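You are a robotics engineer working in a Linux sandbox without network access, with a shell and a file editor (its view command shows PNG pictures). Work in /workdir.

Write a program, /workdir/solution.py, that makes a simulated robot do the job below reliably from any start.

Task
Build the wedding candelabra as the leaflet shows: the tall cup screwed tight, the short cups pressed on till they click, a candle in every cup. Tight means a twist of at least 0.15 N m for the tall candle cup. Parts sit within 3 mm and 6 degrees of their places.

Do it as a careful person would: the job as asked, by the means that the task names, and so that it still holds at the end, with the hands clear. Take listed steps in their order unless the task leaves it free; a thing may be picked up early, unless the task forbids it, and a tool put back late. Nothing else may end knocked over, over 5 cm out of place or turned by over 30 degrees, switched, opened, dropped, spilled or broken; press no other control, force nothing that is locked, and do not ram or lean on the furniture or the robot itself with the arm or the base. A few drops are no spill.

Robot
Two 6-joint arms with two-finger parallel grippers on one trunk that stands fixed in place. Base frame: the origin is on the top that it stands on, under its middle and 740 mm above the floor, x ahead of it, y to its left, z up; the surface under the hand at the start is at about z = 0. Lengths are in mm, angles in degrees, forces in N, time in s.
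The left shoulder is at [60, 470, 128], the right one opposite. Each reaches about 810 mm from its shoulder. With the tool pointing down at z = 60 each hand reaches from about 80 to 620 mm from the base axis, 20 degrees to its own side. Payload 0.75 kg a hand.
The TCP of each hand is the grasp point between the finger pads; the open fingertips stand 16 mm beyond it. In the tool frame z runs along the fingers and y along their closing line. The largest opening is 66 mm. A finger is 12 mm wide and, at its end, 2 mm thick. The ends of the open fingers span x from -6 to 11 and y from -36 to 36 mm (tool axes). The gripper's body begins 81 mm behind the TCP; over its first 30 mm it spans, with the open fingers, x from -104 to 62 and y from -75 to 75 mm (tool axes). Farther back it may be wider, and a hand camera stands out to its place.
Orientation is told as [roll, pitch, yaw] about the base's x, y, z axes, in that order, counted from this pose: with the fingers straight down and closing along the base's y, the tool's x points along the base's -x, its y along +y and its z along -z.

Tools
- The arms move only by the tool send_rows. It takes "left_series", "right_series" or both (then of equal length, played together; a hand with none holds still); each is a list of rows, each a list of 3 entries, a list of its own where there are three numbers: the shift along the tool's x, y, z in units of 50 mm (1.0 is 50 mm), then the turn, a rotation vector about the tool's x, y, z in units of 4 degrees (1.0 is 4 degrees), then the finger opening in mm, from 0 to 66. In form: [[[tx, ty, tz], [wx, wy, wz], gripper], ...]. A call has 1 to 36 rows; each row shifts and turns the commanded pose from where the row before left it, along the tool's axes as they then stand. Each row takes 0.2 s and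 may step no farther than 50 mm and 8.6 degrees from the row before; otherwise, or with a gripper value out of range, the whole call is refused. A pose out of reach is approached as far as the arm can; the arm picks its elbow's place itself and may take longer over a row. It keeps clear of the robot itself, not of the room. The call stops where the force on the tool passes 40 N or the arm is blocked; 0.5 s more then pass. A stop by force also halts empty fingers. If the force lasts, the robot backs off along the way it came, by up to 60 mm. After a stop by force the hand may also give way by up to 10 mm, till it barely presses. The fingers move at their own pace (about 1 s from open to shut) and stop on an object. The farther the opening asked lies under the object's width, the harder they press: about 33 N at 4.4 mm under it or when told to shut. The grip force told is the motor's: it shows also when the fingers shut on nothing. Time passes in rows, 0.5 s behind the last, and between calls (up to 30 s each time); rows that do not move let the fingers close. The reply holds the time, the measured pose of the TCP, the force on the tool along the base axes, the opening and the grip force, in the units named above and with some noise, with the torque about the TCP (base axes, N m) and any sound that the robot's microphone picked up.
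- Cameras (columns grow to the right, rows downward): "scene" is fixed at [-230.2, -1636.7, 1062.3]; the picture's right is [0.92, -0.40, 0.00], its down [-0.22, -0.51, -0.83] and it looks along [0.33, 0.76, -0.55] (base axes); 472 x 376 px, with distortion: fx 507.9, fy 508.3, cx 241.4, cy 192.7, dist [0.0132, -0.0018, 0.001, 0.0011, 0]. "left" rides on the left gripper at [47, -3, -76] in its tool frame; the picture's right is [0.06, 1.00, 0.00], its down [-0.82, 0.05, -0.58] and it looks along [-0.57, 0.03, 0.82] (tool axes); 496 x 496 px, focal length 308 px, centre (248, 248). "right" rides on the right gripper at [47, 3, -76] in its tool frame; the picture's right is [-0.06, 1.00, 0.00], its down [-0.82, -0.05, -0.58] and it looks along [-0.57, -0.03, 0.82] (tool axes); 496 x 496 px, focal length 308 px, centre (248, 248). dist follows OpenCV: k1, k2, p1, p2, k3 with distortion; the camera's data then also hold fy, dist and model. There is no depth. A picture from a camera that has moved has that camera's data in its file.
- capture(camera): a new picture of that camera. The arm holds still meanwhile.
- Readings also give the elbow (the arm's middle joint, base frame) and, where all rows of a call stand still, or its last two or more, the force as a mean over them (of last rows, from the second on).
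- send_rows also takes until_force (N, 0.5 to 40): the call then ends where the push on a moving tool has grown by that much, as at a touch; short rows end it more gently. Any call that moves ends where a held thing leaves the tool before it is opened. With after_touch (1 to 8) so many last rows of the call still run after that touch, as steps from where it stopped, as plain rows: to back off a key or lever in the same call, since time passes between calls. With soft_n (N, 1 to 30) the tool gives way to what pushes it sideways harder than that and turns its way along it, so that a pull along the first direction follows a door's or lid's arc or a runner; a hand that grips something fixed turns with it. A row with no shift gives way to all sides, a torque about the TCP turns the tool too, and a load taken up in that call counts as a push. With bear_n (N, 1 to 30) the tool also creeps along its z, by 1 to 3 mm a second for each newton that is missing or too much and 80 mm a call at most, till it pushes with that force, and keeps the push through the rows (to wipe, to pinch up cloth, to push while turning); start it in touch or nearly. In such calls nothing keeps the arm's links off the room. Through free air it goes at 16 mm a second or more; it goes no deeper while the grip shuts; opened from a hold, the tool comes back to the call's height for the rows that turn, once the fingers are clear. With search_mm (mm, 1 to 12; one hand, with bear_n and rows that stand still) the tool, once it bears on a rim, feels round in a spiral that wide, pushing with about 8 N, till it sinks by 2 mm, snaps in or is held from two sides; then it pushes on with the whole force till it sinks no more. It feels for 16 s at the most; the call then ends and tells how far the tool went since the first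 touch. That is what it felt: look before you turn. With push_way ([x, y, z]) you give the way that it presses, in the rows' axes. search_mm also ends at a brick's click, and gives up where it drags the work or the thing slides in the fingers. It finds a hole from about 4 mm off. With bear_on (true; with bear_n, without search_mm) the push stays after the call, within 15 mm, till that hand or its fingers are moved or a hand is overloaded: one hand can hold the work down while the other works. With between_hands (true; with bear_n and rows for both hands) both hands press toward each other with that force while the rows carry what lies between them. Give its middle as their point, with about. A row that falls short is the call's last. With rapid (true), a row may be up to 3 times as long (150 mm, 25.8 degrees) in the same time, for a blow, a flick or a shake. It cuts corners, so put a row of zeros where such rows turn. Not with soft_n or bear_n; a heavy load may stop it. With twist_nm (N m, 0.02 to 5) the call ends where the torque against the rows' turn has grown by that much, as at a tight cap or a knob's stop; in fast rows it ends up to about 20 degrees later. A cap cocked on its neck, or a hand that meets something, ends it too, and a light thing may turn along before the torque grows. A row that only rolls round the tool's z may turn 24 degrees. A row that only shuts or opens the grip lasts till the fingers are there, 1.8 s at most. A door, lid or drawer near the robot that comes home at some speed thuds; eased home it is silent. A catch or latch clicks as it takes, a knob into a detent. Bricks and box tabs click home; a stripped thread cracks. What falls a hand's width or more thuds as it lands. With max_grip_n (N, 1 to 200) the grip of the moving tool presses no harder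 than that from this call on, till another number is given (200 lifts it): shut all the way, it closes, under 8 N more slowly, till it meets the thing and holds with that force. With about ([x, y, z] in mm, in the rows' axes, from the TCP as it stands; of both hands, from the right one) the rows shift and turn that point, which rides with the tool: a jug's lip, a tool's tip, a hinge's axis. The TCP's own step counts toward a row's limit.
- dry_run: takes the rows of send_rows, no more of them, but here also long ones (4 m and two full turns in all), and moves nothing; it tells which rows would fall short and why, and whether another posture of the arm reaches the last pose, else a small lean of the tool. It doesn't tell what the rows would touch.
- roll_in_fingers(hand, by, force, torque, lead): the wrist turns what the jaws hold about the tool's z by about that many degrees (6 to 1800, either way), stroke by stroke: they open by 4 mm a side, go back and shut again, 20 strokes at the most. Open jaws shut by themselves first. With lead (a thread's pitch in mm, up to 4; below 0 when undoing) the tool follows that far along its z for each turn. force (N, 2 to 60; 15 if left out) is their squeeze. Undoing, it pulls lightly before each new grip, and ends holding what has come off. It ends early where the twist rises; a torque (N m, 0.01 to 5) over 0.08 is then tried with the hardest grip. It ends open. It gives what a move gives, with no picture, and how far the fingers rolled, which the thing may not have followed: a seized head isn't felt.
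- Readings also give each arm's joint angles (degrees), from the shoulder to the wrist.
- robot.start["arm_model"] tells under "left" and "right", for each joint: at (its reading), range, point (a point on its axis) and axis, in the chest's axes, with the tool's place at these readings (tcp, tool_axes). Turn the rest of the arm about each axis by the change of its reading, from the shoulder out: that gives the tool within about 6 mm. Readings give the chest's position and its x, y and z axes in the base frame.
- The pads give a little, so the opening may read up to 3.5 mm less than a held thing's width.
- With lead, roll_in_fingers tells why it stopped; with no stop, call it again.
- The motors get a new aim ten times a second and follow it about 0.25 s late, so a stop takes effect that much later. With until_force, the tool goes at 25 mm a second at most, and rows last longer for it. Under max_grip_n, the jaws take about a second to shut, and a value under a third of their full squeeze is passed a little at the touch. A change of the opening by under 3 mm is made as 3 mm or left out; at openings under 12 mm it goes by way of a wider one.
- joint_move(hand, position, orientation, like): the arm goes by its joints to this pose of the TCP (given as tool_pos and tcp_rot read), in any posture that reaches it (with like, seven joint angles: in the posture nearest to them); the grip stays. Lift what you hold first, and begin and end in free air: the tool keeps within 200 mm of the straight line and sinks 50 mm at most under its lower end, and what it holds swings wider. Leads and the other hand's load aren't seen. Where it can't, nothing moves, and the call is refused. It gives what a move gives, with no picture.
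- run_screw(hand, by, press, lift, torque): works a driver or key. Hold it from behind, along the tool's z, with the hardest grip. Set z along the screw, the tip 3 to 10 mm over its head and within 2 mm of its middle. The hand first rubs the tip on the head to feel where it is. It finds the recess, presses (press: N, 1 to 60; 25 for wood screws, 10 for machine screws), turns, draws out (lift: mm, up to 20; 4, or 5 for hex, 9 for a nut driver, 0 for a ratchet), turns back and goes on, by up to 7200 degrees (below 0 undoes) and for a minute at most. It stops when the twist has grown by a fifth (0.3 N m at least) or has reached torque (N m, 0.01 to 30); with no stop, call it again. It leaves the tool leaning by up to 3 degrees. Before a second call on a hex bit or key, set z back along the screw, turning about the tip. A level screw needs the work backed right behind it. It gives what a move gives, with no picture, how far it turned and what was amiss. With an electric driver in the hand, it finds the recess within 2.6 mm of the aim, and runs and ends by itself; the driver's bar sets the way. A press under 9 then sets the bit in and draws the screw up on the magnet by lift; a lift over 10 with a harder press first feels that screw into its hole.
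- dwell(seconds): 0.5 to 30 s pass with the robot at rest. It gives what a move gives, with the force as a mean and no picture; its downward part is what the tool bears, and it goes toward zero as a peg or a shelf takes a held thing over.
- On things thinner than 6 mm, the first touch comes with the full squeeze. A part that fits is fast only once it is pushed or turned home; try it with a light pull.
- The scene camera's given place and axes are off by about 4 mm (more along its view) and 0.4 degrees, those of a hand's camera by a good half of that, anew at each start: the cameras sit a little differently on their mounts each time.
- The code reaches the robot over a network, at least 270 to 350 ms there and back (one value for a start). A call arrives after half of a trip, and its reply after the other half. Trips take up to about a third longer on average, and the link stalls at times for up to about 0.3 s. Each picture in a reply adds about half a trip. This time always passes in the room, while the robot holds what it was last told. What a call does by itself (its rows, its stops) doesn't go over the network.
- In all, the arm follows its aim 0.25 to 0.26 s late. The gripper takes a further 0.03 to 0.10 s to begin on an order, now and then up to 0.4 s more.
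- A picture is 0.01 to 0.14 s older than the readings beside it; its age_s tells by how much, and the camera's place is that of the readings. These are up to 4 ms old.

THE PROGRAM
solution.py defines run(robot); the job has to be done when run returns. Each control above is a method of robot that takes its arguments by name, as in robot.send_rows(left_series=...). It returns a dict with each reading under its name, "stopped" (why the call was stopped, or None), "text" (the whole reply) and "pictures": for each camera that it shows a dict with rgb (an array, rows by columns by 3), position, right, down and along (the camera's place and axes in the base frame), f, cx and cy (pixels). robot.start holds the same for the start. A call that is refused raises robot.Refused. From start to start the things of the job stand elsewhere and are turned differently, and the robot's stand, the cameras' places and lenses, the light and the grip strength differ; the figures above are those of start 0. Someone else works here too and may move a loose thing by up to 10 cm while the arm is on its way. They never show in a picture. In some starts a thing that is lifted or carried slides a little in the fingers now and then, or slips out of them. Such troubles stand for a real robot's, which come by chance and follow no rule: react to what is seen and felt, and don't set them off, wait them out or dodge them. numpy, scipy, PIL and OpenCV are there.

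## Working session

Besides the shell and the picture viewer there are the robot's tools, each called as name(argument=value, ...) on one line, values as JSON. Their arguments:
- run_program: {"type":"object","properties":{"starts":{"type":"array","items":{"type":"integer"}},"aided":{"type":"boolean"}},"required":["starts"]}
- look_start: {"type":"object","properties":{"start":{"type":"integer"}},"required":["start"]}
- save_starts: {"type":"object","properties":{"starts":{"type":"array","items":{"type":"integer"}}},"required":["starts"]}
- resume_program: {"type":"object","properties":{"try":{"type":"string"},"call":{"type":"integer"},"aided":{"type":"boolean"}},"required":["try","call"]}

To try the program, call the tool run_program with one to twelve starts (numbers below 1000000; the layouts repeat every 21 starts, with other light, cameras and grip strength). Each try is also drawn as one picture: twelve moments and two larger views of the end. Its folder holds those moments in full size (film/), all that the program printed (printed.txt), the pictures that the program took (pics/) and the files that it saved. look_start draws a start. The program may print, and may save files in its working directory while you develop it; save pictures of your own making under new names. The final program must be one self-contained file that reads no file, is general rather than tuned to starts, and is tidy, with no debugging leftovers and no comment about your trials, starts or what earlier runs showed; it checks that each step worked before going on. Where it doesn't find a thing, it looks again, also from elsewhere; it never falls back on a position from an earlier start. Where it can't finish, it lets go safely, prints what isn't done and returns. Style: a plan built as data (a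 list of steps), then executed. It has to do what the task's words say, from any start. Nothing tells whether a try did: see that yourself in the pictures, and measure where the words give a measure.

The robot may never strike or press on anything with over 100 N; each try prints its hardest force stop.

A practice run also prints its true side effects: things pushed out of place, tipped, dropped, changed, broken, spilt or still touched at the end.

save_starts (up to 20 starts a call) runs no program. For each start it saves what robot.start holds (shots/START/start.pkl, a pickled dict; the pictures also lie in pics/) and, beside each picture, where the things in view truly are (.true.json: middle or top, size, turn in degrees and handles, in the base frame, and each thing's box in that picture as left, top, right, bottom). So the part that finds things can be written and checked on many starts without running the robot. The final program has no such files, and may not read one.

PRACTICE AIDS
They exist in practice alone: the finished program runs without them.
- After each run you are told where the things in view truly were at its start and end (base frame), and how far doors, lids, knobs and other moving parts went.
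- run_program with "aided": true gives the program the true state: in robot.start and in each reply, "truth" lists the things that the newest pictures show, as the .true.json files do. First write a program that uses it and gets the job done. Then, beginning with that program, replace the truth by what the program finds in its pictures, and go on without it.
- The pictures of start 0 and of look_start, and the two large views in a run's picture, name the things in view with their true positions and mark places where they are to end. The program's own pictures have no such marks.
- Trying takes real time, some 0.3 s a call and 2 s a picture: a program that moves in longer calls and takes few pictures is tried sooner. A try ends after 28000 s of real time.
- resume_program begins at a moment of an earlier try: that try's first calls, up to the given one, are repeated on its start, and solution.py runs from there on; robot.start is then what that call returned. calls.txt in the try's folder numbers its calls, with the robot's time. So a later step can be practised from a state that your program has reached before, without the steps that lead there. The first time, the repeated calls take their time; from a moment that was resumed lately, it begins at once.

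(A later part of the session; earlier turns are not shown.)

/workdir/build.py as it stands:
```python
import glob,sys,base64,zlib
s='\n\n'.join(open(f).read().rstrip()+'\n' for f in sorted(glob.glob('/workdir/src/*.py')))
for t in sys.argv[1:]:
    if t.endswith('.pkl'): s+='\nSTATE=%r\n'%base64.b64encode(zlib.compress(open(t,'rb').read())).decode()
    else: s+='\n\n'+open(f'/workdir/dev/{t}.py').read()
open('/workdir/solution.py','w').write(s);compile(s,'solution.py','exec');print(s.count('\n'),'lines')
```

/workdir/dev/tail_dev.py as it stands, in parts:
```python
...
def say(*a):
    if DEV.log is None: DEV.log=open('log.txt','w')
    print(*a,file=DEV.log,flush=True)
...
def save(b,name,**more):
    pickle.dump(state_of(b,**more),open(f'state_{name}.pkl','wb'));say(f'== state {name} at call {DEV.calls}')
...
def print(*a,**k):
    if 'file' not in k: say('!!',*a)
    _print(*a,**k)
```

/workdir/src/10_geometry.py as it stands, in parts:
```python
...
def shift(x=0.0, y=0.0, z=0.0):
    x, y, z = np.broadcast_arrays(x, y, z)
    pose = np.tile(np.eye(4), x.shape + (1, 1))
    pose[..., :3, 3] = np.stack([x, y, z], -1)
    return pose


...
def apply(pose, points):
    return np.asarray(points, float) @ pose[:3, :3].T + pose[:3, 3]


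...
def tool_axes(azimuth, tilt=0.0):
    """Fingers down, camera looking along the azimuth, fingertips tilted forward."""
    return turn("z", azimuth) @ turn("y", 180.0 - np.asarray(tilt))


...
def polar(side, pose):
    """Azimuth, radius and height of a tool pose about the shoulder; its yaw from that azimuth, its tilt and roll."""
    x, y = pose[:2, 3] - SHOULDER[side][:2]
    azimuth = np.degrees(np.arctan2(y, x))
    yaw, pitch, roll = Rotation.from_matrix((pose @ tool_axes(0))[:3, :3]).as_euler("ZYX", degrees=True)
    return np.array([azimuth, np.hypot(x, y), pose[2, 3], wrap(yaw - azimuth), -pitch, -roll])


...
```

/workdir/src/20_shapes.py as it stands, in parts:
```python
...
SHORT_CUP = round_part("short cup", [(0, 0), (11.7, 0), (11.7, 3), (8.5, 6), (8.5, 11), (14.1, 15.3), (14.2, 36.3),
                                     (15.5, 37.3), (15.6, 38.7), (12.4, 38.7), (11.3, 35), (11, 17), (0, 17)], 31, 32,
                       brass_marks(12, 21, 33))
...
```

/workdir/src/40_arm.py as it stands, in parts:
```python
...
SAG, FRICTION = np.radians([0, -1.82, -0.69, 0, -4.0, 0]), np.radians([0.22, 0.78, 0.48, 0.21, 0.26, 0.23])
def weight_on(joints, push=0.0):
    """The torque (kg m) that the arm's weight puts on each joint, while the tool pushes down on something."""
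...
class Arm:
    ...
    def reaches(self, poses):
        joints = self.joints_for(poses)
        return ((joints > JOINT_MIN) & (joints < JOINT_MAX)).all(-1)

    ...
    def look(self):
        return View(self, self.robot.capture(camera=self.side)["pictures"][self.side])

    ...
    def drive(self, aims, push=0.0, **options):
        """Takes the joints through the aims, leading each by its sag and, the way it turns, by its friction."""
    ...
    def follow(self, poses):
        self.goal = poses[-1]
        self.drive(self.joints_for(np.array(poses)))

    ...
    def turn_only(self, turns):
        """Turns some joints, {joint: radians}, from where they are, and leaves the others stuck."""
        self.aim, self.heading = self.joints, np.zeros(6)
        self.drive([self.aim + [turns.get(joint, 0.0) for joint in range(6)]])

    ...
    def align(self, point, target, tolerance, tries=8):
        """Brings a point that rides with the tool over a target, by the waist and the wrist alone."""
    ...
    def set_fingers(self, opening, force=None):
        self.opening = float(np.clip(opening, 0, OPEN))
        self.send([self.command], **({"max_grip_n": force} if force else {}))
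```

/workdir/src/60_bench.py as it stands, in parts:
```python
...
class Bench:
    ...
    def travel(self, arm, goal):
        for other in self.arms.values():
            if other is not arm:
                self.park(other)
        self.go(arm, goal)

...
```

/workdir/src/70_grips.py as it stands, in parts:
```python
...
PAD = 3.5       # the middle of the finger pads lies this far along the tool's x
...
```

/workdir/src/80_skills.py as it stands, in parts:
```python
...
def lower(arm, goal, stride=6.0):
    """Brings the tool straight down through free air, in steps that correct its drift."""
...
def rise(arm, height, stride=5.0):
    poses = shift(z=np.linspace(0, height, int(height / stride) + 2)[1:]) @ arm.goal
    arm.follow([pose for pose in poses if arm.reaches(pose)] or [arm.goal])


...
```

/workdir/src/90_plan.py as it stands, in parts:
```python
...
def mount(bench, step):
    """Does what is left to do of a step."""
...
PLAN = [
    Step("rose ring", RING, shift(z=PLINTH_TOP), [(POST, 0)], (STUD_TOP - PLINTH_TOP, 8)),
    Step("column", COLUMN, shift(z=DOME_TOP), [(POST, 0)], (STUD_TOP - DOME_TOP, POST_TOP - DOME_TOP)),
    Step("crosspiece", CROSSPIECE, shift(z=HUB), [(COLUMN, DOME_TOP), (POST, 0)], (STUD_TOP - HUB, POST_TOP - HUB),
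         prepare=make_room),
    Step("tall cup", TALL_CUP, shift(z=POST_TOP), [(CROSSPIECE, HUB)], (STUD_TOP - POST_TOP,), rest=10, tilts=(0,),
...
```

```bash
cd /workdir && sed -n '895,1018p' runs/023_start11/log.txt | cut -c1-200
```

```text
#797 look ('candle cup', [340.0, -320.0, 55.0], 15.0, 1) ('drip dish', [398.0, -221.0, 118.0], -31.0, 0) ('drip dish', [322.0, -128.0, 118.0], 51.0, 0)
   fit124 short cup q0.74 d [ 1.3  0.0  3.3 -0.4 -0.6  0.4] at [ 338.6 -319.0   35.4] lean 0.7 yaw 29.4
   fit125 short cup q0.74 d [ 1.4 -0.1  3.3 -1.0 -0.8  0.4] at [ 338.5 -318.8   35.4] lean 1.2 yaw 29.7
#798 r n36 at [450.8 -75.9 146.1] miss [-0.3  1.9 -5.9] F [10.0 -0.1  3.4] S2.2 gap 29.1   
#799 look ('candle cup', [452.0, -77.0, 165.0], 44.0, 1) ('drip dish', [417.0, -53.0, 118.0], -4.0, 0) ('rose ring', [408.0, -136.0, 43.0], 85.0, 0)
   fit126 short cup q0.72 d [ 0.2 -0.1 -0.0 -0.1 -0.1  0.1] at [450.3 -76.4 146.1] lean 0.5 yaw 54.2
   fit127 short cup q0.73 d [-0.8 -0.1  1.5 -0.1 -1.5  0.0] at [451.7 -74.5 144.9] lean 1.1 yaw 54.3
#800 r n7 at [378.1 -25.9 147.4] miss [ 0.2  0.1 -4.5] F [10.5 -1.0  1.2] S-0.2 gap 29.1   
#801 look ('candle cup', [379.0, -26.0, 166.0], 44.0, 1) ('drip dish', [417.0, -53.0, 118.0], -4.0, 0) ('ner candle', [449.0, 38.0, 63.0], -78.0, 0)
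   fit128 short cup q0.74 d [ 0.0 -0.0 -0.1 -0.0 -0.0  0.0] at [377.5 -26.4 147.4] lean 0.4 yaw 54.3
   fit129 short cup q0.74 d [ 0.0 -0.0 -0.1 -0.0 -0.0  0.0] at [377.5 -26.4 147.4] lean 0.4 yaw 54.3
#802 r n4 at [413.7 -51.9 154.9] miss [-1.1  0.9  2.9] F [-8.5  0.5 -3.9] S-2.6 gap 29.1   
#803 look ('drip dish', [417.0, -53.0, 118.0], -4.0, 0) ('candle cup', [415.0, -53.0, 174.0], 44.0, 0) ('rose ring', [408.0, -136.0, 43.0], 85.0, 0)
   fit130 short cup q0.73 d [-0.1  0.0  0.1 -0.0 -0.1  0.0] at [413.7 -52.4 155.0] lean 0.4 yaw 54.1
   fit131 short cup q0.74 d [-0.1  0.0  0.1 -0.0 -0.1  0.0] at [413.7 -52.4 155.0] lean 0.4 yaw 54.1
   fit132 drip dish q0.84 d [1.0 0.1 0.6 0.0 0.0 0.0] at [416.3 -51.5 111.6] lean 0.0 yaw -5.8
   fit133 arm's end q0.76 d [-0.6 -0.4 -0.5  0.0 -0.0  0.0] at [415.6 -51.9  90.1] lean 0.0 yaw -5.8
>> insert short cup [415.6 -51.9 116.1] held [16.0  0.5 33.4 -0.6 19.5  1.3]
#804 r n1 at [416.4 -52.2 149.7] miss [ 0.2 -0.7  2.7] F [1.7 0.3 2.5] S2.1 gap 29.1   
#805 r n1 at [416.6 -52.4 144.5] miss [ 0.2 -1.1  2.5] F [1.1 0.2 2.7] S2.3 gap 29.1   
#806 r n1 at [416.4 -53.6 138.4] miss [-0.8 -1.7  1.4] F [1.8 0.9 1.3] S0.9 gap 29.1   
#807 r n1 at [416.7 -53.1 132.3] miss [-0.2 -1.6  0.3] F [ 0.6 -0.1  2.8] S2.5 gap 29.1   
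#808 r n1 at [414.5 -51.8 131.8] miss [-0.7  0.9 -0.2] F [-6.2 -0.3 -2.1] S-1.4 gap 29.1   
#809 r n1 at [416.8 -52.4 132.4] miss [ 0.4 -1.2  0.3] F [ 1.8 -0.1  1.1] S0.7 gap 29.1   
#810 r n1 at [415.9 -51.0 132.4] miss [0.8 0.3 0.3] F [ 0.5  0.0 -0.2] S-0.0 gap 29.1   
#811 r n1 at [413.5 -51.8 131.8] miss [-1.3  1.7 -0.3] F [-1.9  0.6 -1.8] S-1.4 gap 29.1   
#812 r n1 at [415.2 -53.0 132.1] miss [-1.1 -0.4 -0.0] F [-4.9  0.3 -2.1] S-1.9 gap 29.1   
#813 r n1 at [415.6 -52.6 133.0] miss [-0.6 -0.5  0.9] F [-6.5  0.7 -3.2] S-2.8 gap 29.1   
#814 r n1 at [416.5 -51.4 135.4] miss [ 0.9 -0.3  3.4] F [-5.4 -0.3 -1.3] S-1.0 gap 29.1   
#815 r n1 at [416.8 -51.6 135.4] miss [ 0.9 -0.7  3.3] F [-3.3 -0.3 -1.7] S-1.1 gap 29.1   
#816 r n1 at [416.9 -50.5 134.2] miss [ 1.9 -0.0  2.1] F [-0.9  0.0  1.2] S1.0 gap 29.1   
#817 r n1 at [417.5 -50.9 130.0] miss [ 2.0 -0.7 -2.0] F [-6.7 -0.5 -2.4] S-1.7 gap 29.1   
#818 r n1 at [417.5 -50.8 129.6] miss [ 2.0 -0.7 -2.4] F [-3.3  0.8 -1.2] S-1.1 gap 29.1   
#819 r n1 at [418.0 -49.9 128.5] miss [ 3.0 -0.5 -3.5] F [-2.1  0.6 -0.5] S-0.2 gap 29.1   
#820 r n1 at [418.0 -50.0 128.2] miss [ 3.0 -0.5 -3.8] F [-1.4  0.7  4.4] S4.3 gap 29.1   
#821 r n1 at [418.1 -49.9 128.2] miss [ 3.1 -0.5 -3.8] F [-6.6 -0.5  2.1] S2.8 gap 29.1   
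#822 r n1 at [418.1 -49.9 128.1] miss [ 3.1 -0.5 -3.9] F [-2.3 -0.0  6.0] S5.8 gap 29.1   
#823 r n1 at [418.1 -49.5 128.1] miss [ 3.4 -0.4 -3.9] F [-0.9  0.8  6.6] S6.3 gap 29.1   
#824 r n1 at [418.3 -49.2 127.8] miss [ 3.8 -0.2 -4.2] F [-6.8  0.5  5.8] S6.4 gap 29.1   
#825 r n1 at [418.5 -48.7 127.7] miss [ 4.3 -0.1 -4.3] F [-4.3  0.1  7.7] S7.7 gap 28.8   
#826 r n3 at [416.5 -48.7 131.7] miss [ 3.0  1.4 -4.3] F [ 4.9 -0.4 -1.5] S-1.6 gap 28.8   
#827 r n1 at [415.9 -49.5 125.9] miss [ 2.0  1.4 -5.1] F [ 8.6 -1.8  3.2] S2.4 gap 28.8   
#828 r n1 at [416.4 -51.8 126.3] miss [ 0.6 -0.6 -4.8] F [-7.3  0.4 -2.6] S-2.0 gap 28.8   
#829 r n1 at [416.9 -51.5 126.2] miss [ 1.1 -0.7 -4.9] F [-2.8  0.5  1.1] S1.0 gap 28.8   
#830 r n1 at [416.8 -50.2 124.8] miss [ 2.0  0.2 -6.3] F [-5.8  2.0  0.6] S1.1 gap 28.8   
#831 r n1 at [416.1 -50.4 119.9] miss [ 1.5  0.6 -2.9] F [9.0 0.3 0.1] S-0.6 gap 28.8   
#832 r n1 at [416.3 -50.5 119.4] miss [ 1.5  0.4 -1.3] F [8.4 0.2 4.4] S3.7 gap 28.8   
#833 r n1 at [416.8 -49.6 118.5] miss [ 2.5  0.6 -0.3] F [ 4.3 -0.3 11.9] S11.2 gap 28.8   
>> let_go short cup at [415.6 -51.9 117.5] off [1.2 2.3 1.0]
#834 r n1 at [418.9 -46.0 155.4] miss [ 2.7  0.8 -0.1] F [-5.0 -0.2  2.2] S2.7 gap 28.8   
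#835 r n1 at [418.6 -45.8 155.6] miss [2.6 1.2 0.1] F [1.4 0.2 0.6] S0.4 gap 39.8   
#836 r n9 at [420.6 -46.5 196.5] miss [ 0.7 -2.0 -0.8] F [-9.2 -0.4 -3.2] S-1.8 gap 39.8   
>> confirm 
#837 look ('drip dish', [417.0, -53.0, 118.0], -4.0, 0) ('candle cup', [417.0, -53.0, 137.0], 49.0, 0) ('ner candle', [449.0, 38.0, 63.0], -78.0, 0)
   fit134 short cup q0.83 d [-1.2 -0.3  1.9  0.0 -0.0 -0.0] at [415.2 -53.1 119.4] lean 0.0 yaw 54.2
>> press_home 
#838 r n1 at [421.0 -46.3 197.6] miss [ 1.1 -2.2  0.3] F [-9.0  0.6 -3.4] S-1.9 gap 0.0   
#839 r n8 at [415.2 -51.8 199.9] miss [-0.4  0.8  7.5] F [ 7.8 -0.4  3.3] S2.0 gap 0.0   
#840 r n1 at [415.4 -51.5 190.3] miss [0.0 0.9 2.7] F [10.4 -0.8  4.3] S2.8 gap 0.0   
#841 r n1 at [415.8 -51.1 179.3] miss [ 0.5  0.8 -3.5] F [12.0 -0.6  3.1] S1.7 gap 0.0   
#842 r n1 at [415.9 -51.1 173.1] miss [ 0.6  0.7 -5.0] F [13.2  0.5  3.6] S2.2 gap 0.0   
#843 r n1 at [415.6 -51.6 170.4] miss [ 0.0  0.6 -2.9] F [12.7  0.1  3.6] S2.4 gap 0.0   
#844 r n1 at [417.1 -52.6 169.9] miss [ 0.3 -1.1 -3.4] F [ 0.3  0.4 -0.7] S-0.7 gap 0.0   
#845 r n1 at [416.0 -52.4 172.3] miss [-0.3 -0.2 -1.0] F [-1.0 -0.6 -0.2] S-0.1 gap 0.0   
#846 r n1 at [415.3 -51.0 170.0] miss [0.3 1.3 0.7] F [12.0 -0.3  3.5] S2.3 gap 0.0   
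#847 r n1 at [414.8 -51.0 163.6] miss [ 0.0  1.6 -2.7] F [12.9  0.2  3.1] S2.0 gap 0.0   
#848 r n1 at [415.1 -51.7 161.5] miss [-0.3  1.0 -1.8] F [12.6  0.1  3.3] S2.2 gap 0.0   
#849 r n1 at [415.4 -51.3 159.7] miss [ 0.1  0.9 -0.6] F [13.1  0.2  2.8] S1.7 gap 0.0   
#850 r n1 at [415.7 -52.4 157.5] miss [-0.5 -0.0  0.2] F [12.8 -0.3  3.2] S2.2 gap 0.0   
#851 r n1 at [416.1 -52.1 155.1] miss [-0.0 -0.1  0.8] F [11.6 -0.1  3.1] S2.2 gap 0.0   
#852 r n1 at [416.0 -52.5 154.8] miss [-0.4 -0.2  3.5] F [11.2  0.8  4.0] S3.1 gap 0.0   
#853 r n1 at [416.3 -52.2 154.1] miss [-0.0 -0.3  5.8] F [11.1  0.1  7.4] S6.5 gap 0.0   
#854 r n1 at [416.6 -51.9 154.0] miss [ 0.4 -0.3  8.7] F [10.9  0.7  7.6] S6.7 gap 0.0   
#855 r n1 at [416.3 -52.4 153.7] miss [-0.2 -0.4 11.4] F [10.9  0.3  8.5] S7.5 gap 0.0   
#856 r n1 at [416.5 -52.0 153.6] miss [ 0.3 -0.3 14.3] F [9.2 0.5 9.9] S9.0 gap 0.0   
#857 r n1 at [416.3 -52.2 153.4] miss [ 0.0 -0.3 14.1] F [4.5 0.1 8.2] S8.1 gap 0.0   
#858 r n1 at [416.2 -52.3 153.3] miss [-0.1 -0.3 14.0] F [3.4 1.1 9.5] S9.5 gap 0.0   
#859 r n1 at [416.0 -52.4 153.2] miss [-0.3 -0.2 13.9] F [-2.6 -0.9  5.7] S6.3 gap 0.0   
#860 r n1 at [415.8 -52.3 152.8] miss [-0.4  0.1 13.5] F [ 6.3  0.3 13.3] S12.8 gap 0.0   
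#861 r n1 at [415.8 -52.3 152.6] miss [-0.4  0.1 13.3] F [ 6.8 -0.9 14.8] S14.4 gap 0.0   
#862 r n1 at [415.8 -52.3 152.5] miss [-0.4  0.1 13.2] F [-2.3  0.8 12.5] S13.0 gap 0.0   
#863 r n1 at [415.7 -52.3 152.5] miss [-0.5  0.1 13.2] F [-4.5  0.5 13.3] S14.0 gap 0.0   
#864 r n1 at [415.7 -52.3 152.3] miss [-0.5  0.1 13.0] F [ 3.5 -0.1 20.3] S19.7 gap 0.0   
#865 r n1 at [415.9 -52.6 152.7] miss [-0.6 -0.2 13.4] F [ 4.8 -0.6 22.3] S21.8 gap 0.0   
#866 r n1 at [415.9 -52.6 152.6] miss [-0.6 -0.2 13.3] F [ 4.5 -0.8 24.5] S24.1 gap 0.0   
#867 r n1 at [415.8 -52.6 152.6] miss [-0.6 -0.1 13.3] F [-2.1 -0.6 22.2] S22.4 gap 0.0   
#868 r n1 at [415.8 -52.6 152.5] miss [-0.6 -0.1 13.2] F [ 9.5 -0.4 33.5] S32.4 gap 0.0   
#869 r n2 at [415.7 -52.5 154.2] miss [-0.6  0.0 14.9] F [-2.8  1.3  0.0] S0.4 gap 0.0   
#870 r n1 at [415.6 -52.7 154.4] miss [-0.8 -0.1 15.1] F [ 3.2 -1.5  2.9] S2.8 gap 0.0   
#871 r n1 at [415.6 -52.7 154.1] miss [-0.8 -0.1 14.8] F [ 4.3 -1.1  6.1] S5.9 gap 0.0   
#872 r n1 at [415.6 -52.8 153.5] miss [-0.9 -0.1 14.2] F [-0.4 -0.6  4.6] S5.0 gap 0.0   
#873 r n1 at [415.5 -52.6 152.8] miss [-0.8  0.1 13.5] F [10.2 -0.4 16.3] S15.4 gap 0.0   
#874 r n1 at [415.4 -52.6 152.7] miss [-0.9  0.2 13.4] F [ 5.3 -0.5 14.0] S13.7 gap 0.0   
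#875 r n1 at [415.4 -52.6 152.7] miss [-0.9  0.2 13.4] F [ 6.3 -0.3 16.3] S16.2 gap 0.0   
#876 r n1 at [415.3 -52.6 152.7] miss [-0.9  0.2 13.4] F [-0.4 -0.1 14.0] S14.5 gap 0.0   
#877 r n1 at [415.3 -52.7 152.6] miss [-1.0  0.2 13.3] F [ 3.4 -0.0 16.7] S16.9 gap 0.0   
#878 r n1 at [415.2 -52.7 152.5] miss [-1.1  0.3 13.2] F [ 7.5 -0.6 24.0] S23.3 gap 0.0   
#879 r n1 at [415.2 -52.7 152.4] miss [-1.1  0.3 13.1] F [ 9.5 -0.4 27.2] S26.4 gap 0.0   
#880 r n1 at [415.2 -52.7 152.3] miss [-1.1  0.3 13.0] F [ 4.0 -0.0 25.1] S24.9 gap 0.0   
#881 r n1 at [415.2 -52.7 152.3] miss [-1.1  0.3 13.0] F [-0.9  0.7 21.6] S21.9 gap 0.0   
#882 r n1 at [415.2 -52.7 152.3] miss [-1.1  0.3 13.0] F [-4.3 -0.9 21.5] S22.1 gap 0.0   
#883 r n1 at [415.4 -52.9 152.1] miss [-1.1 -0.0 12.8] F [ 7.4  0.4 34.1] S33.2 gap 0.0   
#884 r n2 at [415.4 -53.0 152.5] miss [-1.2 -0.1 13.2] F [5.4 1.0 4.9] S4.4 gap 0.0   
#885 r n1 at [415.2 -53.0 152.9] miss [-1.3  0.1 13.6] F [ 8.2 -1.2 10.3] S9.7 gap 0.0   
#886 r n1 at [415.2 -53.0 152.8] miss [-1.3  0.1 13.5] F [ 6.7  0.4 12.2] S11.8 gap 0.0   
#887 r n1 at [415.1 -53.0 152.8] miss [-1.4  0.1 13.5] F [ 6.2 -0.0 12.7] S12.4 gap 0.0   
#888 r n1 at [415.1 -53.0 152.7] miss [-1.4  0.1 13.4] F [ 0.5 -1.1 10.9] S11.2 gap 0.0   
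#889 r n1 at [415.0 -53.1 152.7] miss [-1.5  0.2 13.4] F [-2.2  0.4 12.0] S12.5 gap 0.0   
#890 r n1 at [415.0 -53.1 152.6] miss [-1.5  0.2 13.3] F [ 9.8 -0.2 20.6] S19.8 gap 0.0   
#891 r n1 at [415.0 -53.1 152.5] miss [-1.5  0.2 13.2] F [ 4.4 -0.1 18.1] S18.0 gap 0.0   
#892 r n1 at [414.9 -53.1 152.5] miss [-1.6  0.2 13.2] F [ 4.2  0.8 20.0] S19.9 gap 0.0   
#893 r n1 at [414.9 -53.1 152.4] miss [-1.6  0.2 13.1] F [ 0.2 -0.5 18.7] S19.0 gap 0.0   
#894 r n1 at [414.9 -52.9 152.1] miss [-1.4  0.4 12.8] F [ 9.9 -0.7 30.1] S29.1 gap 0.0   
#895 r n1 at [414.9 -52.9 152.0] miss [-1.4  0.4 12.7] F [ 7.1 -0.0 28.4] S27.7 gap 0.0   
#896 r n1 at [414.9 -52.9 152.0] miss [-1.4  0.4 12.7] F [-0.7 -0.4 24.3] S24.3 gap 0.0   
#897 r n1 at [414.8 -52.9 152.0] miss [-1.5  0.4 12.7] F [-1.1 -1.5 24.5] S24.8 gap 0.0   
#898 r n1 at [414.8 -52.9 151.9] miss [-1.5  0.4 12.6] F [ 2.0 -1.1 29.3] S29.2 gap 0.0   
#899 r n1 at [414.8 -52.9 151.8] miss [-1.5  0.4 12.5] F [ 6.7  0.6 36.6] S35.7 gap 0.0   
#900 r n2 at [414.8 -53.0 152.2] miss [-1.6  0.4 12.9] F [10.2 -0.3  5.1] S4.2 gap 0.0   
#901 r n10 at [413.9 -53.8 202.7] miss [-1.2  0.1  5.5] F [-11.3   0.8  -5.7] S-3.8 gap 0.0   
!! left short cup: the short cup does not click
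>> back_off 
#902 r n4 at [413.2 -54.3 226.6] miss [-0.9  0.2  5.7] F [-12.1   0.1  -5.8] S-3.3 gap 0.0   
#903 l n1 at [357.3 524.2 281.5] miss [1.0 0.7 0.8] F [-3.6 -0.3 -2.8] S-0.7 gap 62.7   
```

```bash
cd /workdir && sed -n '1019,1030p;1095,1135p' runs/023_start11/log.txt | cut -c1-200; grep -n "snap" runs/023_start11/log.txt | cut -c1-200;  grep -n -B3 -A1 "snap" runs/023_start11/log.txt | cut -c1-120 | head -40
```

```text
#904 r n10 at [ 365.3 -218.1  274.4] miss [ 1.1  1.1 -0.9] F [ 6.1 -0.1  3.3] S0.7 gap 0.0   
#905 look ('candle cup', [366.0, -216.0, 259.0], 64.0, 19) ('drip dish', [399.0, -222.0, 118.0], -31.0, 0) ('bra column', [407.0, -139.0, 62.0], 53.0, 0)
#906 r n9 at [ 319.3 -173.7  275.4] miss [-0.9  0.2  0.0] F [-5.4 -0.5 -4.6] S-2.3 gap 0.0   
#907 look ('drip dish', [322.0, -129.0, 118.0], 51.0, 0) ('candle cup', [249.0, -115.0, 17.0], 142.0, 77) ('drip dish', [399.0, -222.0, 118.0], -31.0, 0)
#908 r n6 at [ 293.3 -243.8  257.6] miss [-0.4  0.2  0.1] F [3.5 1.2 2.4] S0.5 gap 0.0   
#909 look ('drip dish', [399.0, -222.0, 118.0], -31.0, 0) ('drip dish', [322.0, -129.0, 118.0], 51.0, 0) ('bra column', [407.0, -139.0, 62.0], 53.0, 0)
   fit135 plinth q0.56 d [-0.8 -0.6 -0.0 -0.0 -0.0 -0.2] at [ 405.5 -135.2   -0.0] lean 0.0 yaw -3.8
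   fit136 plinth q0.53 d [ 1.5  2.3 -0.0 -0.0 -0.0 -1.4] at [ 405.4 -135.3   -0.0] lean 0.0 yaw -3.4
   fit137 crosspiece q0.72 d [-0.1 -0.4 -0.0  0.0 -0.0  0.2] at [ 405.8 -137.0   90.5] lean 0.0 yaw -5.7
>> confirm 
#910 look ('drip dish', [399.0, -222.0, 118.0], -31.0, 0) ('drip dish', [322.0, -129.0, 118.0], 51.0, 0) ('bra column', [407.0, -139.0, 62.0], 53.0, 0)
   fit138 short cup q0.52 d [-0.4 -0.4 -0.7  0.0 -0.0 -0.0] at [414.7 -54.2 118.8] lean 0.0 yaw 54.0
#974 r n1 at [412.5 -53.2 141.5] miss [-2.0  2.4  5.8] F [-2.5  0.1 19.1] S19.6 gap 0.0   
#975 r n1 at [412.5 -53.0 141.6] miss [-1.9  2.5  5.9] F [ 0.9 -0.3 20.9] S21.1 gap 0.0   
#976 r n1 at [412.5 -52.9 141.4] miss [-1.8  2.6  5.7] F [ 4.7 -0.1 25.8] S25.5 gap 0.0   
#977 r n1 at [412.4 -52.8 141.3] miss [-1.8  2.7  5.6] F [ 4.7 -0.6 27.2] S27.1 gap 0.0   
#978 r n1 at [412.4 -52.7 141.2] miss [-1.7  2.8  5.5] F [ 3.7 -0.1 27.8] S27.8 gap 0.0   
#979 r n1 at [412.3 -52.7 141.1] miss [-1.8  2.8  5.4] F [-4.6 -0.3 26.9] S27.5 gap 0.0   
#980 r n1 at [412.4 -52.7 140.7] miss [-1.7  2.8  5.0] F [ 7.4 -0.6 35.9] S35.4 gap 0.0   
#981 r n2 at [412.4 -53.1 141.9] miss [-2.0  2.5  6.2] F [-2.8 -0.8  0.6] S0.9 gap 0.0   
#982 r n10 at [412.2 -54.8 194.2] miss [-1.4 -0.9  7.3] F [-12.1  -0.2  -5.3] S-3.6 gap 0.0   
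!! left short cup: the short cup does not click
>> back_off 
#983 r n5 at [411.1 -57.0 223.8] miss [-2.4 -0.5  7.2] F [-11.8  -0.1  -5.5] S-3.1 gap 0.0   
#984 l n1 at [359.1 525.4 281.1] miss [ 2.0  0.8 -0.5] F [-3.8 -1.3 -4.4] S-2.0 gap 62.7   
#985 r n10 at [ 364.1 -220.6  273.8] miss [-0.3 -0.3 -1.5] F [5.5 1.2 3.6] S1.1 gap 0.0   
#986 look ('drip dish', [399.0, -222.0, 119.0], -30.0, 0) ('bra column', [407.0, -139.0, 62.0], 53.0, 0) ('ble plinth', [406.0, -138.0, 58.0], -94.0, 0)
#987 r n9 at [ 319.0 -173.8  276.4] miss [-0.2  0.1  1.0] F [-4.9  0.0 -4.6] S-2.4 gap 0.0   
#988 look ('drip dish', [322.0, -131.0, 118.0], 52.0, 0) ('drip dish', [399.0, -222.0, 119.0], -30.0, 0) ('ble plinth', [406.0, -138.0, 58.0], -94.0, 0)
#989 r n6 at [ 293.0 -244.1  257.6] miss [0.1 0.1 0.1] F [3.9 1.1 3.0] S0.9 gap 0.0   
#990 look ('drip dish', [399.0, -222.0, 119.0], -30.0, 0) ('drip dish', [322.0, -131.0, 118.0], 52.0, 0) ('ble plinth', [406.0, -138.0, 58.0], -94.0, 0)
   fit139 plinth q0.57 d [-0.4 -0.6 -0.0 -0.0 -0.0  0.1] at [ 405.1 -135.7   -0.0] lean 0.0 yaw -3.7
   fit140 plinth q0.50 d [ 1.9  2.3 -0.0 -0.0  0.0 -1.6] at [ 405.0 -135.8   -0.0] lean 0.0 yaw -3.6
   fit141 crosspiece q0.75 d [ 0.1  0.3 -0.0  0.0 -0.0  0.8] at [ 405.5 -137.3   90.5] lean 0.0 yaw -4.8
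>> confirm 
#991 look ('drip dish', [399.0, -222.0, 119.0], -30.0, 0) ('drip dish', [322.0, -131.0, 118.0], 52.0, 0) ('ble plinth', [406.0, -138.0, 58.0], -94.0, 0)
   fit142 short cup q0.00 d [-0.4 -1.9 -0.8  0.0 -0.0  0.0] at [415.4 -56.1 118.0] lean 0.0 yaw 54.1
#992 r n8 at [ 378.7 -143.3  305.0] miss [-1.8  1.6 -0.3] F [-7.3  1.0 -4.8] S-1.7 gap 0.0   
#993 look ('ble plinth', [406.0, -138.0, 58.0], -94.0, 0) ('candle cup', [406.0, -138.0, 135.0], 167.0, 0) ('bra column', [407.0, -139.0, 62.0], 53.0, 0)
#994 r n9 at [ 330.5 -102.0  306.5] miss [-1.4  0.9  1.2] F [-7.5 -1.2 -5.7] S-2.5 gap 0.0   
#995 look ('drip dish', [322.0, -131.0, 118.0], 52.0, 0) ('ble plinth', [406.0, -138.0, 58.0], -94.0, 0) ('candle cup', [406.0, -138.0, 135.0], 167.0, 0)
#996 r n6 at [ 312.0 -173.1  286.6] miss [ 0.4  0.8 -1.0] F [5.3 0.7 3.4] S0.9 gap 0.0   
#997 look ('drip dish', [322.0, -131.0, 118.0], 52.0, 0) ('drip dish', [399.0, -222.0, 119.0], -30.0, 0) ('ble plinth', [406.0, -138.0, 58.0], -94.0, 0)
   fit143 short cup q0.33 d [ 2.2 -0.7  1.7 -0.0  0.0  0.0] at [416.0 -53.3 120.5] lean 0.0 yaw 54.1
!! left short cup: the short cup is not seen in its place
>> back_off 
#998 r n1 at [ 311.8 -172.8  286.1] miss [ 0.1  0.3 -0.5] F [ 4.5 -0.8  3.6] S1.4 gap 0.0   
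#999 l n1 at [359.8 526.1 282.3] miss [0.8 0.5 1.2] F [-1.4 -0.3  0.0] S0.6 gap 62.7   
#1000 r n5 at [ 363.0 -221.7  275.8] miss [-1.2 -0.4  0.5] F [-5.9  1.2 -3.7] S-1.1 gap 0.0   
#1001 look ('drip dish', [399.0, -222.0, 119.0], -30.0, 0) ('bra column', [407.0, -139.0, 62.0], 53.0, 0) ('ble plinth', [406.0, -138.0, 58.0], -94.0, 0)
#1002 r n9 at [ 317.6 -174.2  275.8] miss [-0.6  1.0  0.4] F [-4.1  0.0 -3.5] S-1.9 gap 0.0   
#1003 look ('drip dish', [322.0, -131.0, 118.0], 52.0, 0) ('drip dish', [399.0, -222.0, 119.0], -30.0, 0) ('ble plinth', [406.0, -138.0, 58.0], -94.0, 0)
#1004 r n6 at [ 293.2 -244.5  257.7] miss [ 0.7 -0.3  0.2] F [ 4.6 -0.4  3.1] S0.7 gap 0.0   
870:     heard: snap
1242:     heard: snap
1365:     heard: snap
867-#777 r n1 at [ 491.2 -143.5  152.6] miss [-0.2  0.8 10.5] F [-3.1 -0.1 10.0] S10.5 gap 0.0   
868-#778 r n1 at [ 491.2 -143.5  152.3] miss [-0.2  0.8 10.2] F [-4.8 -0.5 11.1] S11.7 gap 0.0   
869-#779 r n1 at [ 491.3 -143.6  151.7] miss [-0.2  0.7  9.6] F [ 6.4 -0.6 20.1] S19.4 gap 0.0   
870:     heard: snap
871-#780 r n1 at [ 491.4 -143.6  151.9] miss [-0.1  0.6  9.8] F [ 2.8 -0.1  0.5] S0.2 gap 0.0   
--
1239-#1078 r n1 at [413.2 -51.4 153.7] miss [-0.0  0.4 14.0] F [ 7.3  0.5 15.5] S14.9 gap 0.0   
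1240-#1079 r n1 at [413.2 -51.4 153.5] miss [-0.0  0.4 13.8] F [ 0.9 -0.0 14.2] S14.4 gap 0.0   
1241-#1080 r n1 at [413.3 -51.5 153.1] miss [-0.0  0.3 13.4] F [-3.0  0.8 13.1] S13.6 gap 0.0   
1242:     heard: snap
1243-#1081 r n1 at [413.5 -51.5 153.3] miss [ 0.1  0.2 13.6] F [-1.0  0.4 -2.8] S-2.8 gap 0.0   
--
1362-#1172 r n1 at [ 399.3 -220.8  152.7] miss [-0.5  0.4  4.8] F [ 0.8 -0.9 12.3] S12.8 gap 0.0   
1363-#1173 r n1 at [ 399.5 -220.9  152.6] miss [-0.4  0.2  4.7] F [ 6.0 -0.2 17.0] S16.4 gap 0.0   
1364-#1174 r n1 at [ 399.8 -220.9  152.1] miss [-0.1  0.1  4.2] F [ 1.4 -0.1 14.7] S14.9 gap 0.0   
1365:     heard: snap
1366-#1175 r n1 at [ 399.9 -220.9  152.3] miss [-0.0 -0.0  4.4] F [ 2.2 -0.0 -1.1] S-1.1 gap 0.0   
```

```bash
cd /workdir && grep -n "== state" runs/023_start11/log.txt | tail -4; cat > dev/tail_pre.py <<'E'
_ph=press_home
def press_home(b,cup):
    save(b,'prepress');_ph(b,cup)
for s in PLAN:
    if s.fasten and s.shape is SHORT_CUP: s.fasten=press_home
def carry_out(b,step):
    i=PLAN.index(step)
    if i!=9: return
    try: mount(b,step)
    except Trouble as t: print(t)
    raise RuntimeError('stop')
E
python3 build.py tail_dev tail_all tail_pre runs/023_start11/state_8.pkl
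```

```text
784:== state 7 at call 713
878:== state 8 at call 784
1250:== state 9 at call 1085
1373:== state 10 at call 1179
1846 lines
```

resume_program(try="023_start11", call=784, aided=true)

```text
start 11: the program ran to its end; ended at 1373 s after 102 calls; force stops 0; side effects: cb cup is still touched; picture: runs/024_start11/film.png
truly, at the start (base frame, mm): marble plinth middle [409.0, -133.0, 58.0], turned -92.0 degrees; rose ring middle [429.0, -298.0, 19.0], turned 94.0 degrees; candelabra column middle [224.0, -415.0, 28.0], turned 59.0 degrees; candelabra crosspiece middle [212.0, -235.0, 18.0], turned -79.0 degrees; drip dish middle [144.0, 20.0, 7.0], turned 59.0 degrees; drip dish middle [155.0, 122.0, 7.0], turned 12.0 degrees; drip dish middle [235.0, 122.0, 7.0], turned -4.0 degrees; drip dish middle [319.0, 213.0, 7.0], turned -162.0 degrees; dinner candle middle [460.0, -11.0, 63.0], turned -77.0 degrees; dinner candle middle [449.0, 38.0, 63.0], turned -77.0 degrees; dinner candle middle [438.0, 87.0, 63.0], turned -77.0 degrees; dinner candle middle [427.0, 135.0, 63.0], turned -77.0 degrees; dinner candle middle [417.0, 184.0, 63.0], turned -77.0 degrees; tall candle cup middle [342.0, -442.0, 30.0], turned 162.0 degrees; short candle cup middle [291.0, -84.0, 20.0], turned 34.0 degrees; short candle cup middle [88.0, -58.0, 20.0], turned 67.0 degrees
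truly, at the end (base frame, mm): marble plinth middle [407.0, -138.0, 58.0], turned -94.0 degrees; rose ring middle [407.0, -137.0, 43.0], turned 85.0 degrees; candelabra column middle [407.0, -139.0, 62.0], turned 53.0 degrees; candelabra crosspiece middle [407.0, -138.0, 108.0], turned -96.0 degrees; drip dish middle [491.0, -147.0, 118.0], turned -8.0 degrees; drip dish middle [416.0, -53.0, 118.0], turned -3.0 degrees; drip dish middle [399.0, -222.0, 118.0], turned -31.0 degrees; drip dish middle [322.0, -130.0, 118.0], turned 51.0 degrees; dinner candle middle [219.0, -59.0, 55.0], turned -58.0 degrees; dinner candle middle [449.0, 38.0, 63.0], turned -78.0 degrees; dinner candle middle [438.0, 87.0, 63.0], turned -78.0 degrees; dinner candle middle [427.0, 135.0, 63.0], turned -78.0 degrees; dinner candle middle [416.0, 184.0, 63.0], turned -78.0 degrees; tall candle cup middle [407.0, -138.0, 135.0], turned 167.0 degrees; short candle cup middle [414.0, -57.0, 188.0], turned 49.0 degrees; short candle cup middle [492.0, -146.0, 136.0], turned 37.0 degrees
the short cup does not click
EXC RuntimeError('stop')
```

```bash
cd /workdir; sed -n '425,452p' runs/023_start14/log.txt | cut -c1-230
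```

```text
#450 r n9 at [ 286.0 -175.2  276.6] miss [-1.3  0.4  1.3] F [-4.5 -0.7 -4.6] S-2.7 gap 38.5   
#451 look ('ble plinth', [370.0, -124.0, 58.0], -90.0, 0) ('bra column', [370.0, -124.0, 62.0], 127.0, 0) ('crosspiece', [370.0, -124.0, 108.0], 0.0, 0)
#452 r n6 at [ 264.3 -245.2  257.9] miss [0.3 1.2 0.3] F [4.1 0.7 2.4] S0.1 gap 38.5   
#453 look ('ble plinth', [370.0, -124.0, 58.0], -90.0, 0) ('bra column', [370.0, -124.0, 62.0], 127.0, 0) ('crosspiece', [370.0, -124.0, 108.0], 0.0, 0)
   fit47 plinth q0.66 d [ 1.0  1.9 -0.0 -0.0 -0.0 -0.0] at [ 371.9 -128.8   -0.0] lean 0.0 yaw -0.3
   fit48 plinth q0.66 d [ 2.4  2.3 -0.0 -0.0 -0.0  1.7] at [ 371.9 -128.8   -0.0] lean 0.0 yaw -0.3
   fit49 crosspiece q0.82 d [-1.3 -2.0 -0.0  0.0  0.0 -0.3] at [ 372.2 -130.1   90.5] lean 0.0 yaw -0.9
>> take tall cup right [ 345.5 -514.0   -0.0] [ -8.8 288.8  53.0  -1.2   0.0  -0.0] -> [ 47.4 461.5 157.0   1.7   0.0  -0.0] cost 0.0
#454 r n19 at [ 346.0 -512.9   95.0] miss [0.4 1.2 0.3] F [-0.1  0.8  1.6] S1.2 gap 38.5   
#455 r n1 at [ 345.4 -512.9   94.3] miss [-0.2  1.1 -0.4] F [1.6 0.4 3.3] S3.0 gap 42.5   
#456 look ('candle cup', [347.0, -508.0, 30.0], -59.0, 0) ('candle cup', [437.0, -388.0, 20.0], 154.0, 0) ('ble plinth', [370.0, -124.0, 58.0], -90.0, 0)
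   fit50 tall cup q0.82 d [ 0.4  0.3  0.0  0.0  0.0 -0.0] at [ 345.8 -513.7   -0.0] lean 0.0 yaw -0.0
#457 r n1 at [ 347.0 -512.5   87.3] miss [1.0 1.4 0.6] F [ 0.6 -1.2  3.1] S2.7 gap 42.5   
#458 r n1 at [ 345.7 -513.7   87.1] miss [-0.1  0.0  0.4] F [ 0.0  1.9 -0.7] S-1.0 gap 42.5   
#459 r n1 at [ 346.2 -512.9   81.0] miss [0.3 0.8 1.0] F [ 0.9 -0.2  2.7] S2.3 gap 42.5   
#460 r n1 at [ 345.8 -512.5   73.3] miss [-0.3  1.2  0.0] F [ 1.1 -0.7  2.4] S2.1 gap 42.5   
#461 r n1 at [ 345.9 -512.6   66.5] miss [-0.0  1.1 -0.0] F [0.3 0.0 3.3] S2.8 gap 42.5   
#462 r n1 at [ 346.3 -512.7   59.8] miss [0.4 1.1 0.1] F [ 1.1 -0.2  1.9] S1.7 gap 42.5   
#463 r n1 at [ 346.9 -512.9   53.5] miss [1.0 1.0 0.5] F [ 1.4 -0.3  2.4] S2.3 gap 42.5   
#464 r n1 at [ 345.6 -513.8   52.7] miss [-0.2 -0.1 -0.3] F [-1.2  0.7 -1.4] S-1.2 gap 42.5   
#465 r n1 at [ 344.9 -514.4   53.1] miss [-0.8 -0.8  0.1] F [-1.2  0.6  1.0] S1.1 gap 29.2  {'max_grip_n': 40} 
#466 r n11 at [ 345.3 -515.3   29.9] miss [-1.6 -1.6 -9.9] F [-0.2  0.5 -0.6] S-0.4 gap 0.0   
     stopped in row 9 (right hand): the held thing left the tool; the commanded pose is now the measured one
#467 r n0 at [ 344.8 -515.3   30.0] miss [-0.5 -0.1  0.1] F [-1.4  0.2 -0.2] S-0.0 gap 0.0   
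!! tall cup: the right arm stopped short: stopped in row 9 (right hand): the held thing left the tool; the commanded pose is now the measured one
>> back_off 
#468 r n1 at [ 345.0 -515.3   30.1] miss [-0.3 -0.0  0.2] F [-1.6 -0.0 -1.0] S-0.8 gap 0.0   
#469 r n30 at [ 343.1 -515.6  229.5] miss [-0.8 -0.8 -0.5] F [-0.0  0.2 -3.9] S-3.5 gap 0.0   
```

```bash
cd /workdir && cat > dev/tail_pre.py <<'E'
def press_home(bench, cup):
    arm, tips = bench.arms["right"], np.array([PAD - 1.5, 0, 6])
    mouth = shift(*apply(cup.pose, (0, 0, cup.shape.height)))
    goals = mouth @ tool_axes(polar(arm.side, mouth)[0], np.arange(4, 20, 2)) @ shift(*-tips)
    goal = goals[arm.reaches(shift(z=32) @ goals).argmax()]
    say('goal',polar('right',goal))
    arm.set_fingers(0)
    bench.travel(arm, shift(z=28) @ goal)
    lower(arm, shift(z=9) @ goal)
    free = arm.support
    arm.align(tips, cup.xy, 0.6)
    for depth in range(-5, 30, 3):
        arm.follow([shift(z=-depth) @ goal])
        if arm.support > free + 6:
            break
    arm.aim = arm.joints
    arm.heading = np.sign(SAG * (weight_on(arm.aim, 1.0) - weight_on(arm.aim)))
    for push in range(6, 60, 3):
        if arm.clicked or arm.support > free + 20:
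            break
        arm.drive([arm.aim], push)
    say('pose',polar('right',arm.pose),'push',push)
    arm.look()
    base=arm.aim.copy()
    for a in (8,16,8,0,-8,-16,-8,0):
        if arm.clicked: break
        arm.drive([base+np.radians(a)*np.eye(6)[5]],push)
    say('clicked',arm.clicked)
    arm.look()
    arm.turn_only({})
    arm.goal = arm.pose
    rise(arm, 45)
    arm.look()
for s in PLAN:
    if s.fasten and s.shape is SHORT_CUP: s.fasten=press_home
def carry_out(b,step):
    i=PLAN.index(step)
    if i!=9: return
    try: mount(b,step)
    except Trouble as t: print(t)
    raise RuntimeError('stop')
E
python3 build.py tail_dev tail_all tail_pre runs/023_start11/state_8.pkl
```

```text
1876 lines
```

resume_program(try="023_start11", call=784, aided=true)

```text
start 11: the program ran to its end; ended at 1354 s after 84 calls; force stops 0; side effects: none; picture: runs/025_start11/film.png
truly, at the start (base frame, mm): marble plinth middle [409.0, -133.0, 58.0], turned -92.0 degrees; rose ring middle [429.0, -298.0, 19.0], turned 94.0 degrees; candelabra column middle [224.0, -415.0, 28.0], turned 59.0 degrees; candelabra crosspiece middle [212.0, -235.0, 18.0], turned -79.0 degrees; drip dish middle [144.0, 20.0, 7.0], turned 59.0 degrees; drip dish middle [155.0, 122.0, 7.0], turned 12.0 degrees; drip dish middle [235.0, 122.0, 7.0], turned -4.0 degrees; drip dish middle [319.0, 213.0, 7.0], turned -162.0 degrees; dinner candle middle [460.0, -11.0, 63.0], turned -77.0 degrees; dinner candle middle [449.0, 38.0, 63.0], turned -77.0 degrees; dinner candle middle [438.0, 87.0, 63.0], turned -77.0 degrees; dinner candle middle [427.0, 135.0, 63.0], turned -77.0 degrees; dinner candle middle [417.0, 184.0, 63.0], turned -77.0 degrees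; tall candle cup middle [342.0, -442.0, 30.0], turned 162.0 degrees; short candle cup middle [291.0, -84.0, 20.0], turned 34.0 degrees; short candle cup middle [88.0, -58.0, 20.0], turned 67.0 degrees
truly, at the end (base frame, mm): marble plinth middle [407.0, -138.0, 58.0], turned -94.0 degrees; rose ring middle [408.0, -136.0, 43.0], turned 85.0 degrees; candelabra column middle [407.0, -138.0, 62.0], turned 53.0 degrees; candelabra crosspiece middle [407.0, -138.0, 108.0], turned -96.0 degrees; drip dish middle [491.0, -147.0, 118.0], turned -8.0 degrees; drip dish middle [417.0, -53.0, 118.0], turned 5.0 degrees; drip dish middle [398.0, -222.0, 118.0], turned -31.0 degrees; drip dish middle [354.0, -277.0, 7.0], turned 31.0 degrees; dinner candle middle [219.0, -59.0, 55.0], turned -58.0 degrees; dinner candle middle [449.0, 38.0, 63.0], turned -78.0 degrees; dinner candle middle [438.0, 87.0, 63.0], turned -78.0 degrees; dinner candle middle [427.0, 135.0, 63.0], turned -78.0 degrees; dinner candle middle [416.0, 184.0, 63.0], turned -78.0 degrees; tall candle cup middle [407.0, -138.0, 135.0], turned 167.0 degrees; short candle cup middle [276.0, -452.0, 15.0], turned -2.0 degrees; short candle cup middle [492.0, -147.0, 136.0], turned 36.0 degrees
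the short cup is not seen in its place
EXC RuntimeError('stop')
```

```bash
cd /workdir; grep -n -A60 "^goal" runs/025_start11/log.txt | tail -n +16| cut -c1-200
```

```text
71-#837 r n1 at [415.6 -51.9 154.4] miss [-0.1  0.3  9.1] F [11.3  0.1  7.3] S6.4 gap 0.0   
72-#838 r n1 at [415.6 -51.9 154.2] miss [-0.1  0.3 11.9] F [10.0  0.3  7.7] S6.8 gap 0.0   
73-#839 r n1 at [415.8 -51.6 154.3] miss [ 0.2  0.3 15.0] F [5.5 0.2 7.2] S6.5 gap 0.0   
74-#840 r n1 at [415.7 -51.6 154.2] miss [ 0.2  0.4 17.9] F [ 9.6 -0.3 11.1] S10.2 gap 0.0   
75-#841 r n1 at [415.7 -51.6 154.2] miss [ 0.2  0.4 17.9] F [ 5.0  0.8 10.1] S10.0 gap 0.0   
76-#842 r n1 at [415.5 -51.8 154.2] miss [-0.1  0.4 17.9] F [ 5.4  1.2 10.2] S9.9 gap 0.0   
77-#843 r n1 at [415.3 -51.9 154.1] miss [-0.3  0.5 17.8] F [-0.2  0.1  7.4] S7.8 gap 0.0   
78-#844 r n1 at [415.2 -52.0 154.1] miss [-0.4  0.5 17.8] F [-3.2  0.7  7.5] S8.2 gap 0.0   
79-#845 r n1 at [415.2 -52.0 153.9] miss [-0.4  0.5 17.6] F [ 3.0  1.4 13.6] S13.4 gap 0.0   
80-#846 r n1 at [415.0 -52.1 153.3] miss [-0.6  0.6 17.0] F [ 0.4  0.0 15.1] S15.3 gap 0.0   
81-#847 r n1 at [415.0 -52.1 153.2] miss [-0.6  0.6 16.9] F [ 1.5  0.2 16.8] S17.0 gap 0.0   
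82-#848 r n1 at [415.0 -52.1 153.1] miss [-0.6  0.6 16.8] F [ 7.8  0.4 24.4] S23.6 gap 0.0   
83-pose [ 49.7 548.3 153.1  -0.3   7.3   0.0] push 30
84-#849 look ('candle cup', [416.0, -54.0, 136.0], 40.0, 6) ('drip dish', [417.0, -53.0, 118.0], -4.0, 1) ('rose ring', [408.0, -136.0, 43.0], 85.0, 0)
85-#850 r n1 at [415.2 -52.3 153.0] miss [-0.7  0.3 16.7] F [ 9.6 -0.4 27.0] S26.0 gap 0.0   
86-#851 r n1 at [415.4 -52.5 152.9] miss [-0.7  0.0 16.6] F [ 9.2 -0.2 27.2] S26.3 gap 0.0   
87-#852 r n2 at [415.3 -52.5 152.9] miss [-0.7  0.1 16.6] F [ 0.0  0.3 16.2] S16.6 gap 0.0   
88-#853 r n1 at [414.9 -52.2 152.9] miss [-0.8  0.6 16.6] F [ 3.0  1.7 22.8] S22.5 gap 0.0   
89-#854 r n1 at [414.8 -52.1 152.8] miss [-0.8  0.8 16.5] F [ 3.7  0.7 23.2] S22.8 gap 0.0   
90-#855 r n1 at [414.5 -51.6 153.0] miss [-0.6  1.3 16.7] F [ 3.5  0.6 22.3] S22.1 gap 0.0   
91-#856 r n2 at [414.8 -51.8 153.0] miss [-0.5  1.0 16.7] F [ 2.9 -0.4 20.2] S19.9 gap 0.0   
92-#857 r n1 at [415.0 -52.0 153.0] miss [-0.6  0.7 16.7] F [ 1.7 -0.1 19.6] S19.5 gap 0.0   
93-clicked False
94-#858 look ('candle cup', [415.0, -54.0, 136.0], 41.0, 6) ('drip dish', [417.0, -53.0, 119.0], 5.0, 1) ('rose ring', [408.0, -136.0, 43.0], 85.0, 0)
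95-#859 r n1 at [415.3 -52.1 153.8] miss [-0.4  0.4 17.5] F [-2.4 -0.6  2.2] S2.5 gap 0.0   
96-#860 r n10 at [415.2 -53.2 204.1] miss [-0.9 -0.7  5.3] F [-12.5  -0.2  -6.1] S-4.1 gap 0.0   
97-#861 look ('candle cup', [415.0, -55.0, 188.0], 41.0, 6) ('drip dish', [417.0, -53.0, 118.0], 5.0, 0) ('rose ring', [408.0, -136.0, 43.0], 85.0, 0)
98->> confirm 
99-#862 look ('candle cup', [415.0, -55.0, 188.0], 41.0, 6) ('drip dish', [417.0, -53.0, 118.0], 5.0, 0) ('rose ring', [408.0, -136.0, 43.0], 85.0, 0)
100-   fit13 short cup q0.27 d [-1.3 -1.4  0.1  0.0 -0.0 -0.0] at [415.3 -55.0 119.5] lean 0.0 yaw 54.2
101-#863 r n8 at [ 381.0 -141.0  302.9] miss [-0.3  1.2 -2.5] F [6.8 0.2 3.0] S0.7 gap 0.0   
102-#864 look ('candle cup', [382.0, -139.0, 287.0], 61.0, 18) ('ble plinth', [407.0, -138.0, 58.0], -94.0, 0) ('bra column', [407.0, -138.0, 62.0], 53.0, 0)
103-#865 r n9 at [ 332.2 -100.9  307.4] miss [-1.3 -0.1  2.1] F [-8.0 -0.9 -6.0] S-2.7 gap 0.0   
104-#866 look ('candle cup', [335.0, -101.0, 291.0], 21.0, 19) ('drip dish', [322.0, -129.0, 118.0], 51.0, 0) ('ble plinth', [407.0, -138.0, 58.0], -94.0, 0)
105-#867 r n6 at [ 314.1 -172.5  286.5] miss [ 0.4 -0.6 -1.1] F [5.3 0.8 4.5] S1.9 gap 0.0   
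106-     heard: thud, thud
107-#868 look ('drip dish', [398.0, -222.0, 118.0], -31.0, 0) ('ble plinth', [407.0, -138.0, 58.0], -94.0, 0) ('bra column', [407.0, -138.0, 62.0], 53.0, 0)
108-   fit14 short cup q0.24 d [ 0.2  0.4 -0.8 -0.0 -0.0 -0.0] at [414.8 -52.7 118.6] lean 0.0 yaw 54.2
109-!! the short cup is not seen in its place
110-Traceback (most recent call last):
111-  File "solution.py", line 1828, in run
112-    _run(robot)
113-    ~~~~^^^^^^^
114-  File "solution.py", line 1719, in run
115-    carry_out(bench, steps[0])
116-    ~~~~~~~~~^^^^^^^^^^^^^^^^^
```

```bash
cd /workdir && cat > dev/tail_pre.py <<'E'
def press_home(bench, cup):
    arm, tips = bench.arms["right"], np.array([7.0, 0, 16])
    mouth = shift(*apply(cup.pose, (0, 0, cup.shape.height)))
    goals = mouth @ tool_axes(polar(arm.side, mouth)[0], np.arange(6, 24, 2)) @ shift(*-tips)
    goal = goals[arm.reaches(shift(z=24) @ goals).argmax()]
    say('goal',polar('right',goal))
    bench.travel(arm, shift(z=20) @ goal)
    arm.set_fingers(25.5)
    lower(arm, shift(z=6) @ goal)
    free = arm.support
    arm.align(tips, cup.xy, 0.6)
    for depth in range(-3, 30, 3):
        arm.follow([shift(z=-depth) @ goal])
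        if arm.support > free + 6:
            break
    arm.look()
    arm.aim = arm.joints
    arm.heading = np.sign(SAG * (weight_on(arm.aim, 1.0) - weight_on(arm.aim)))
    for push in range(6, 60, 3):
        if arm.clicked or arm.support > free + 30:
            break
        arm.drive([arm.aim], push)
    say('pose',polar('right',arm.pose),'push',push)
    say('clicked',arm.clicked)
    arm.look()
    arm.turn_only({})
    arm.goal = arm.pose
    rise(arm, 30)
    arm.look()
for s in PLAN:
    if s.fasten and s.shape is SHORT_CUP: s.fasten=press_home
def carry_out(b,step):
    i=PLAN.index(step)
    if i<9: return
    if i>11: raise RuntimeError('stop')
    try: mount(b,step)
    except Trouble as t: print(t);raise RuntimeError('stop')
E
python3 build.py tail_dev tail_all tail_pre runs/023_start11/state_8.pkl
```

```text
1872 lines
```

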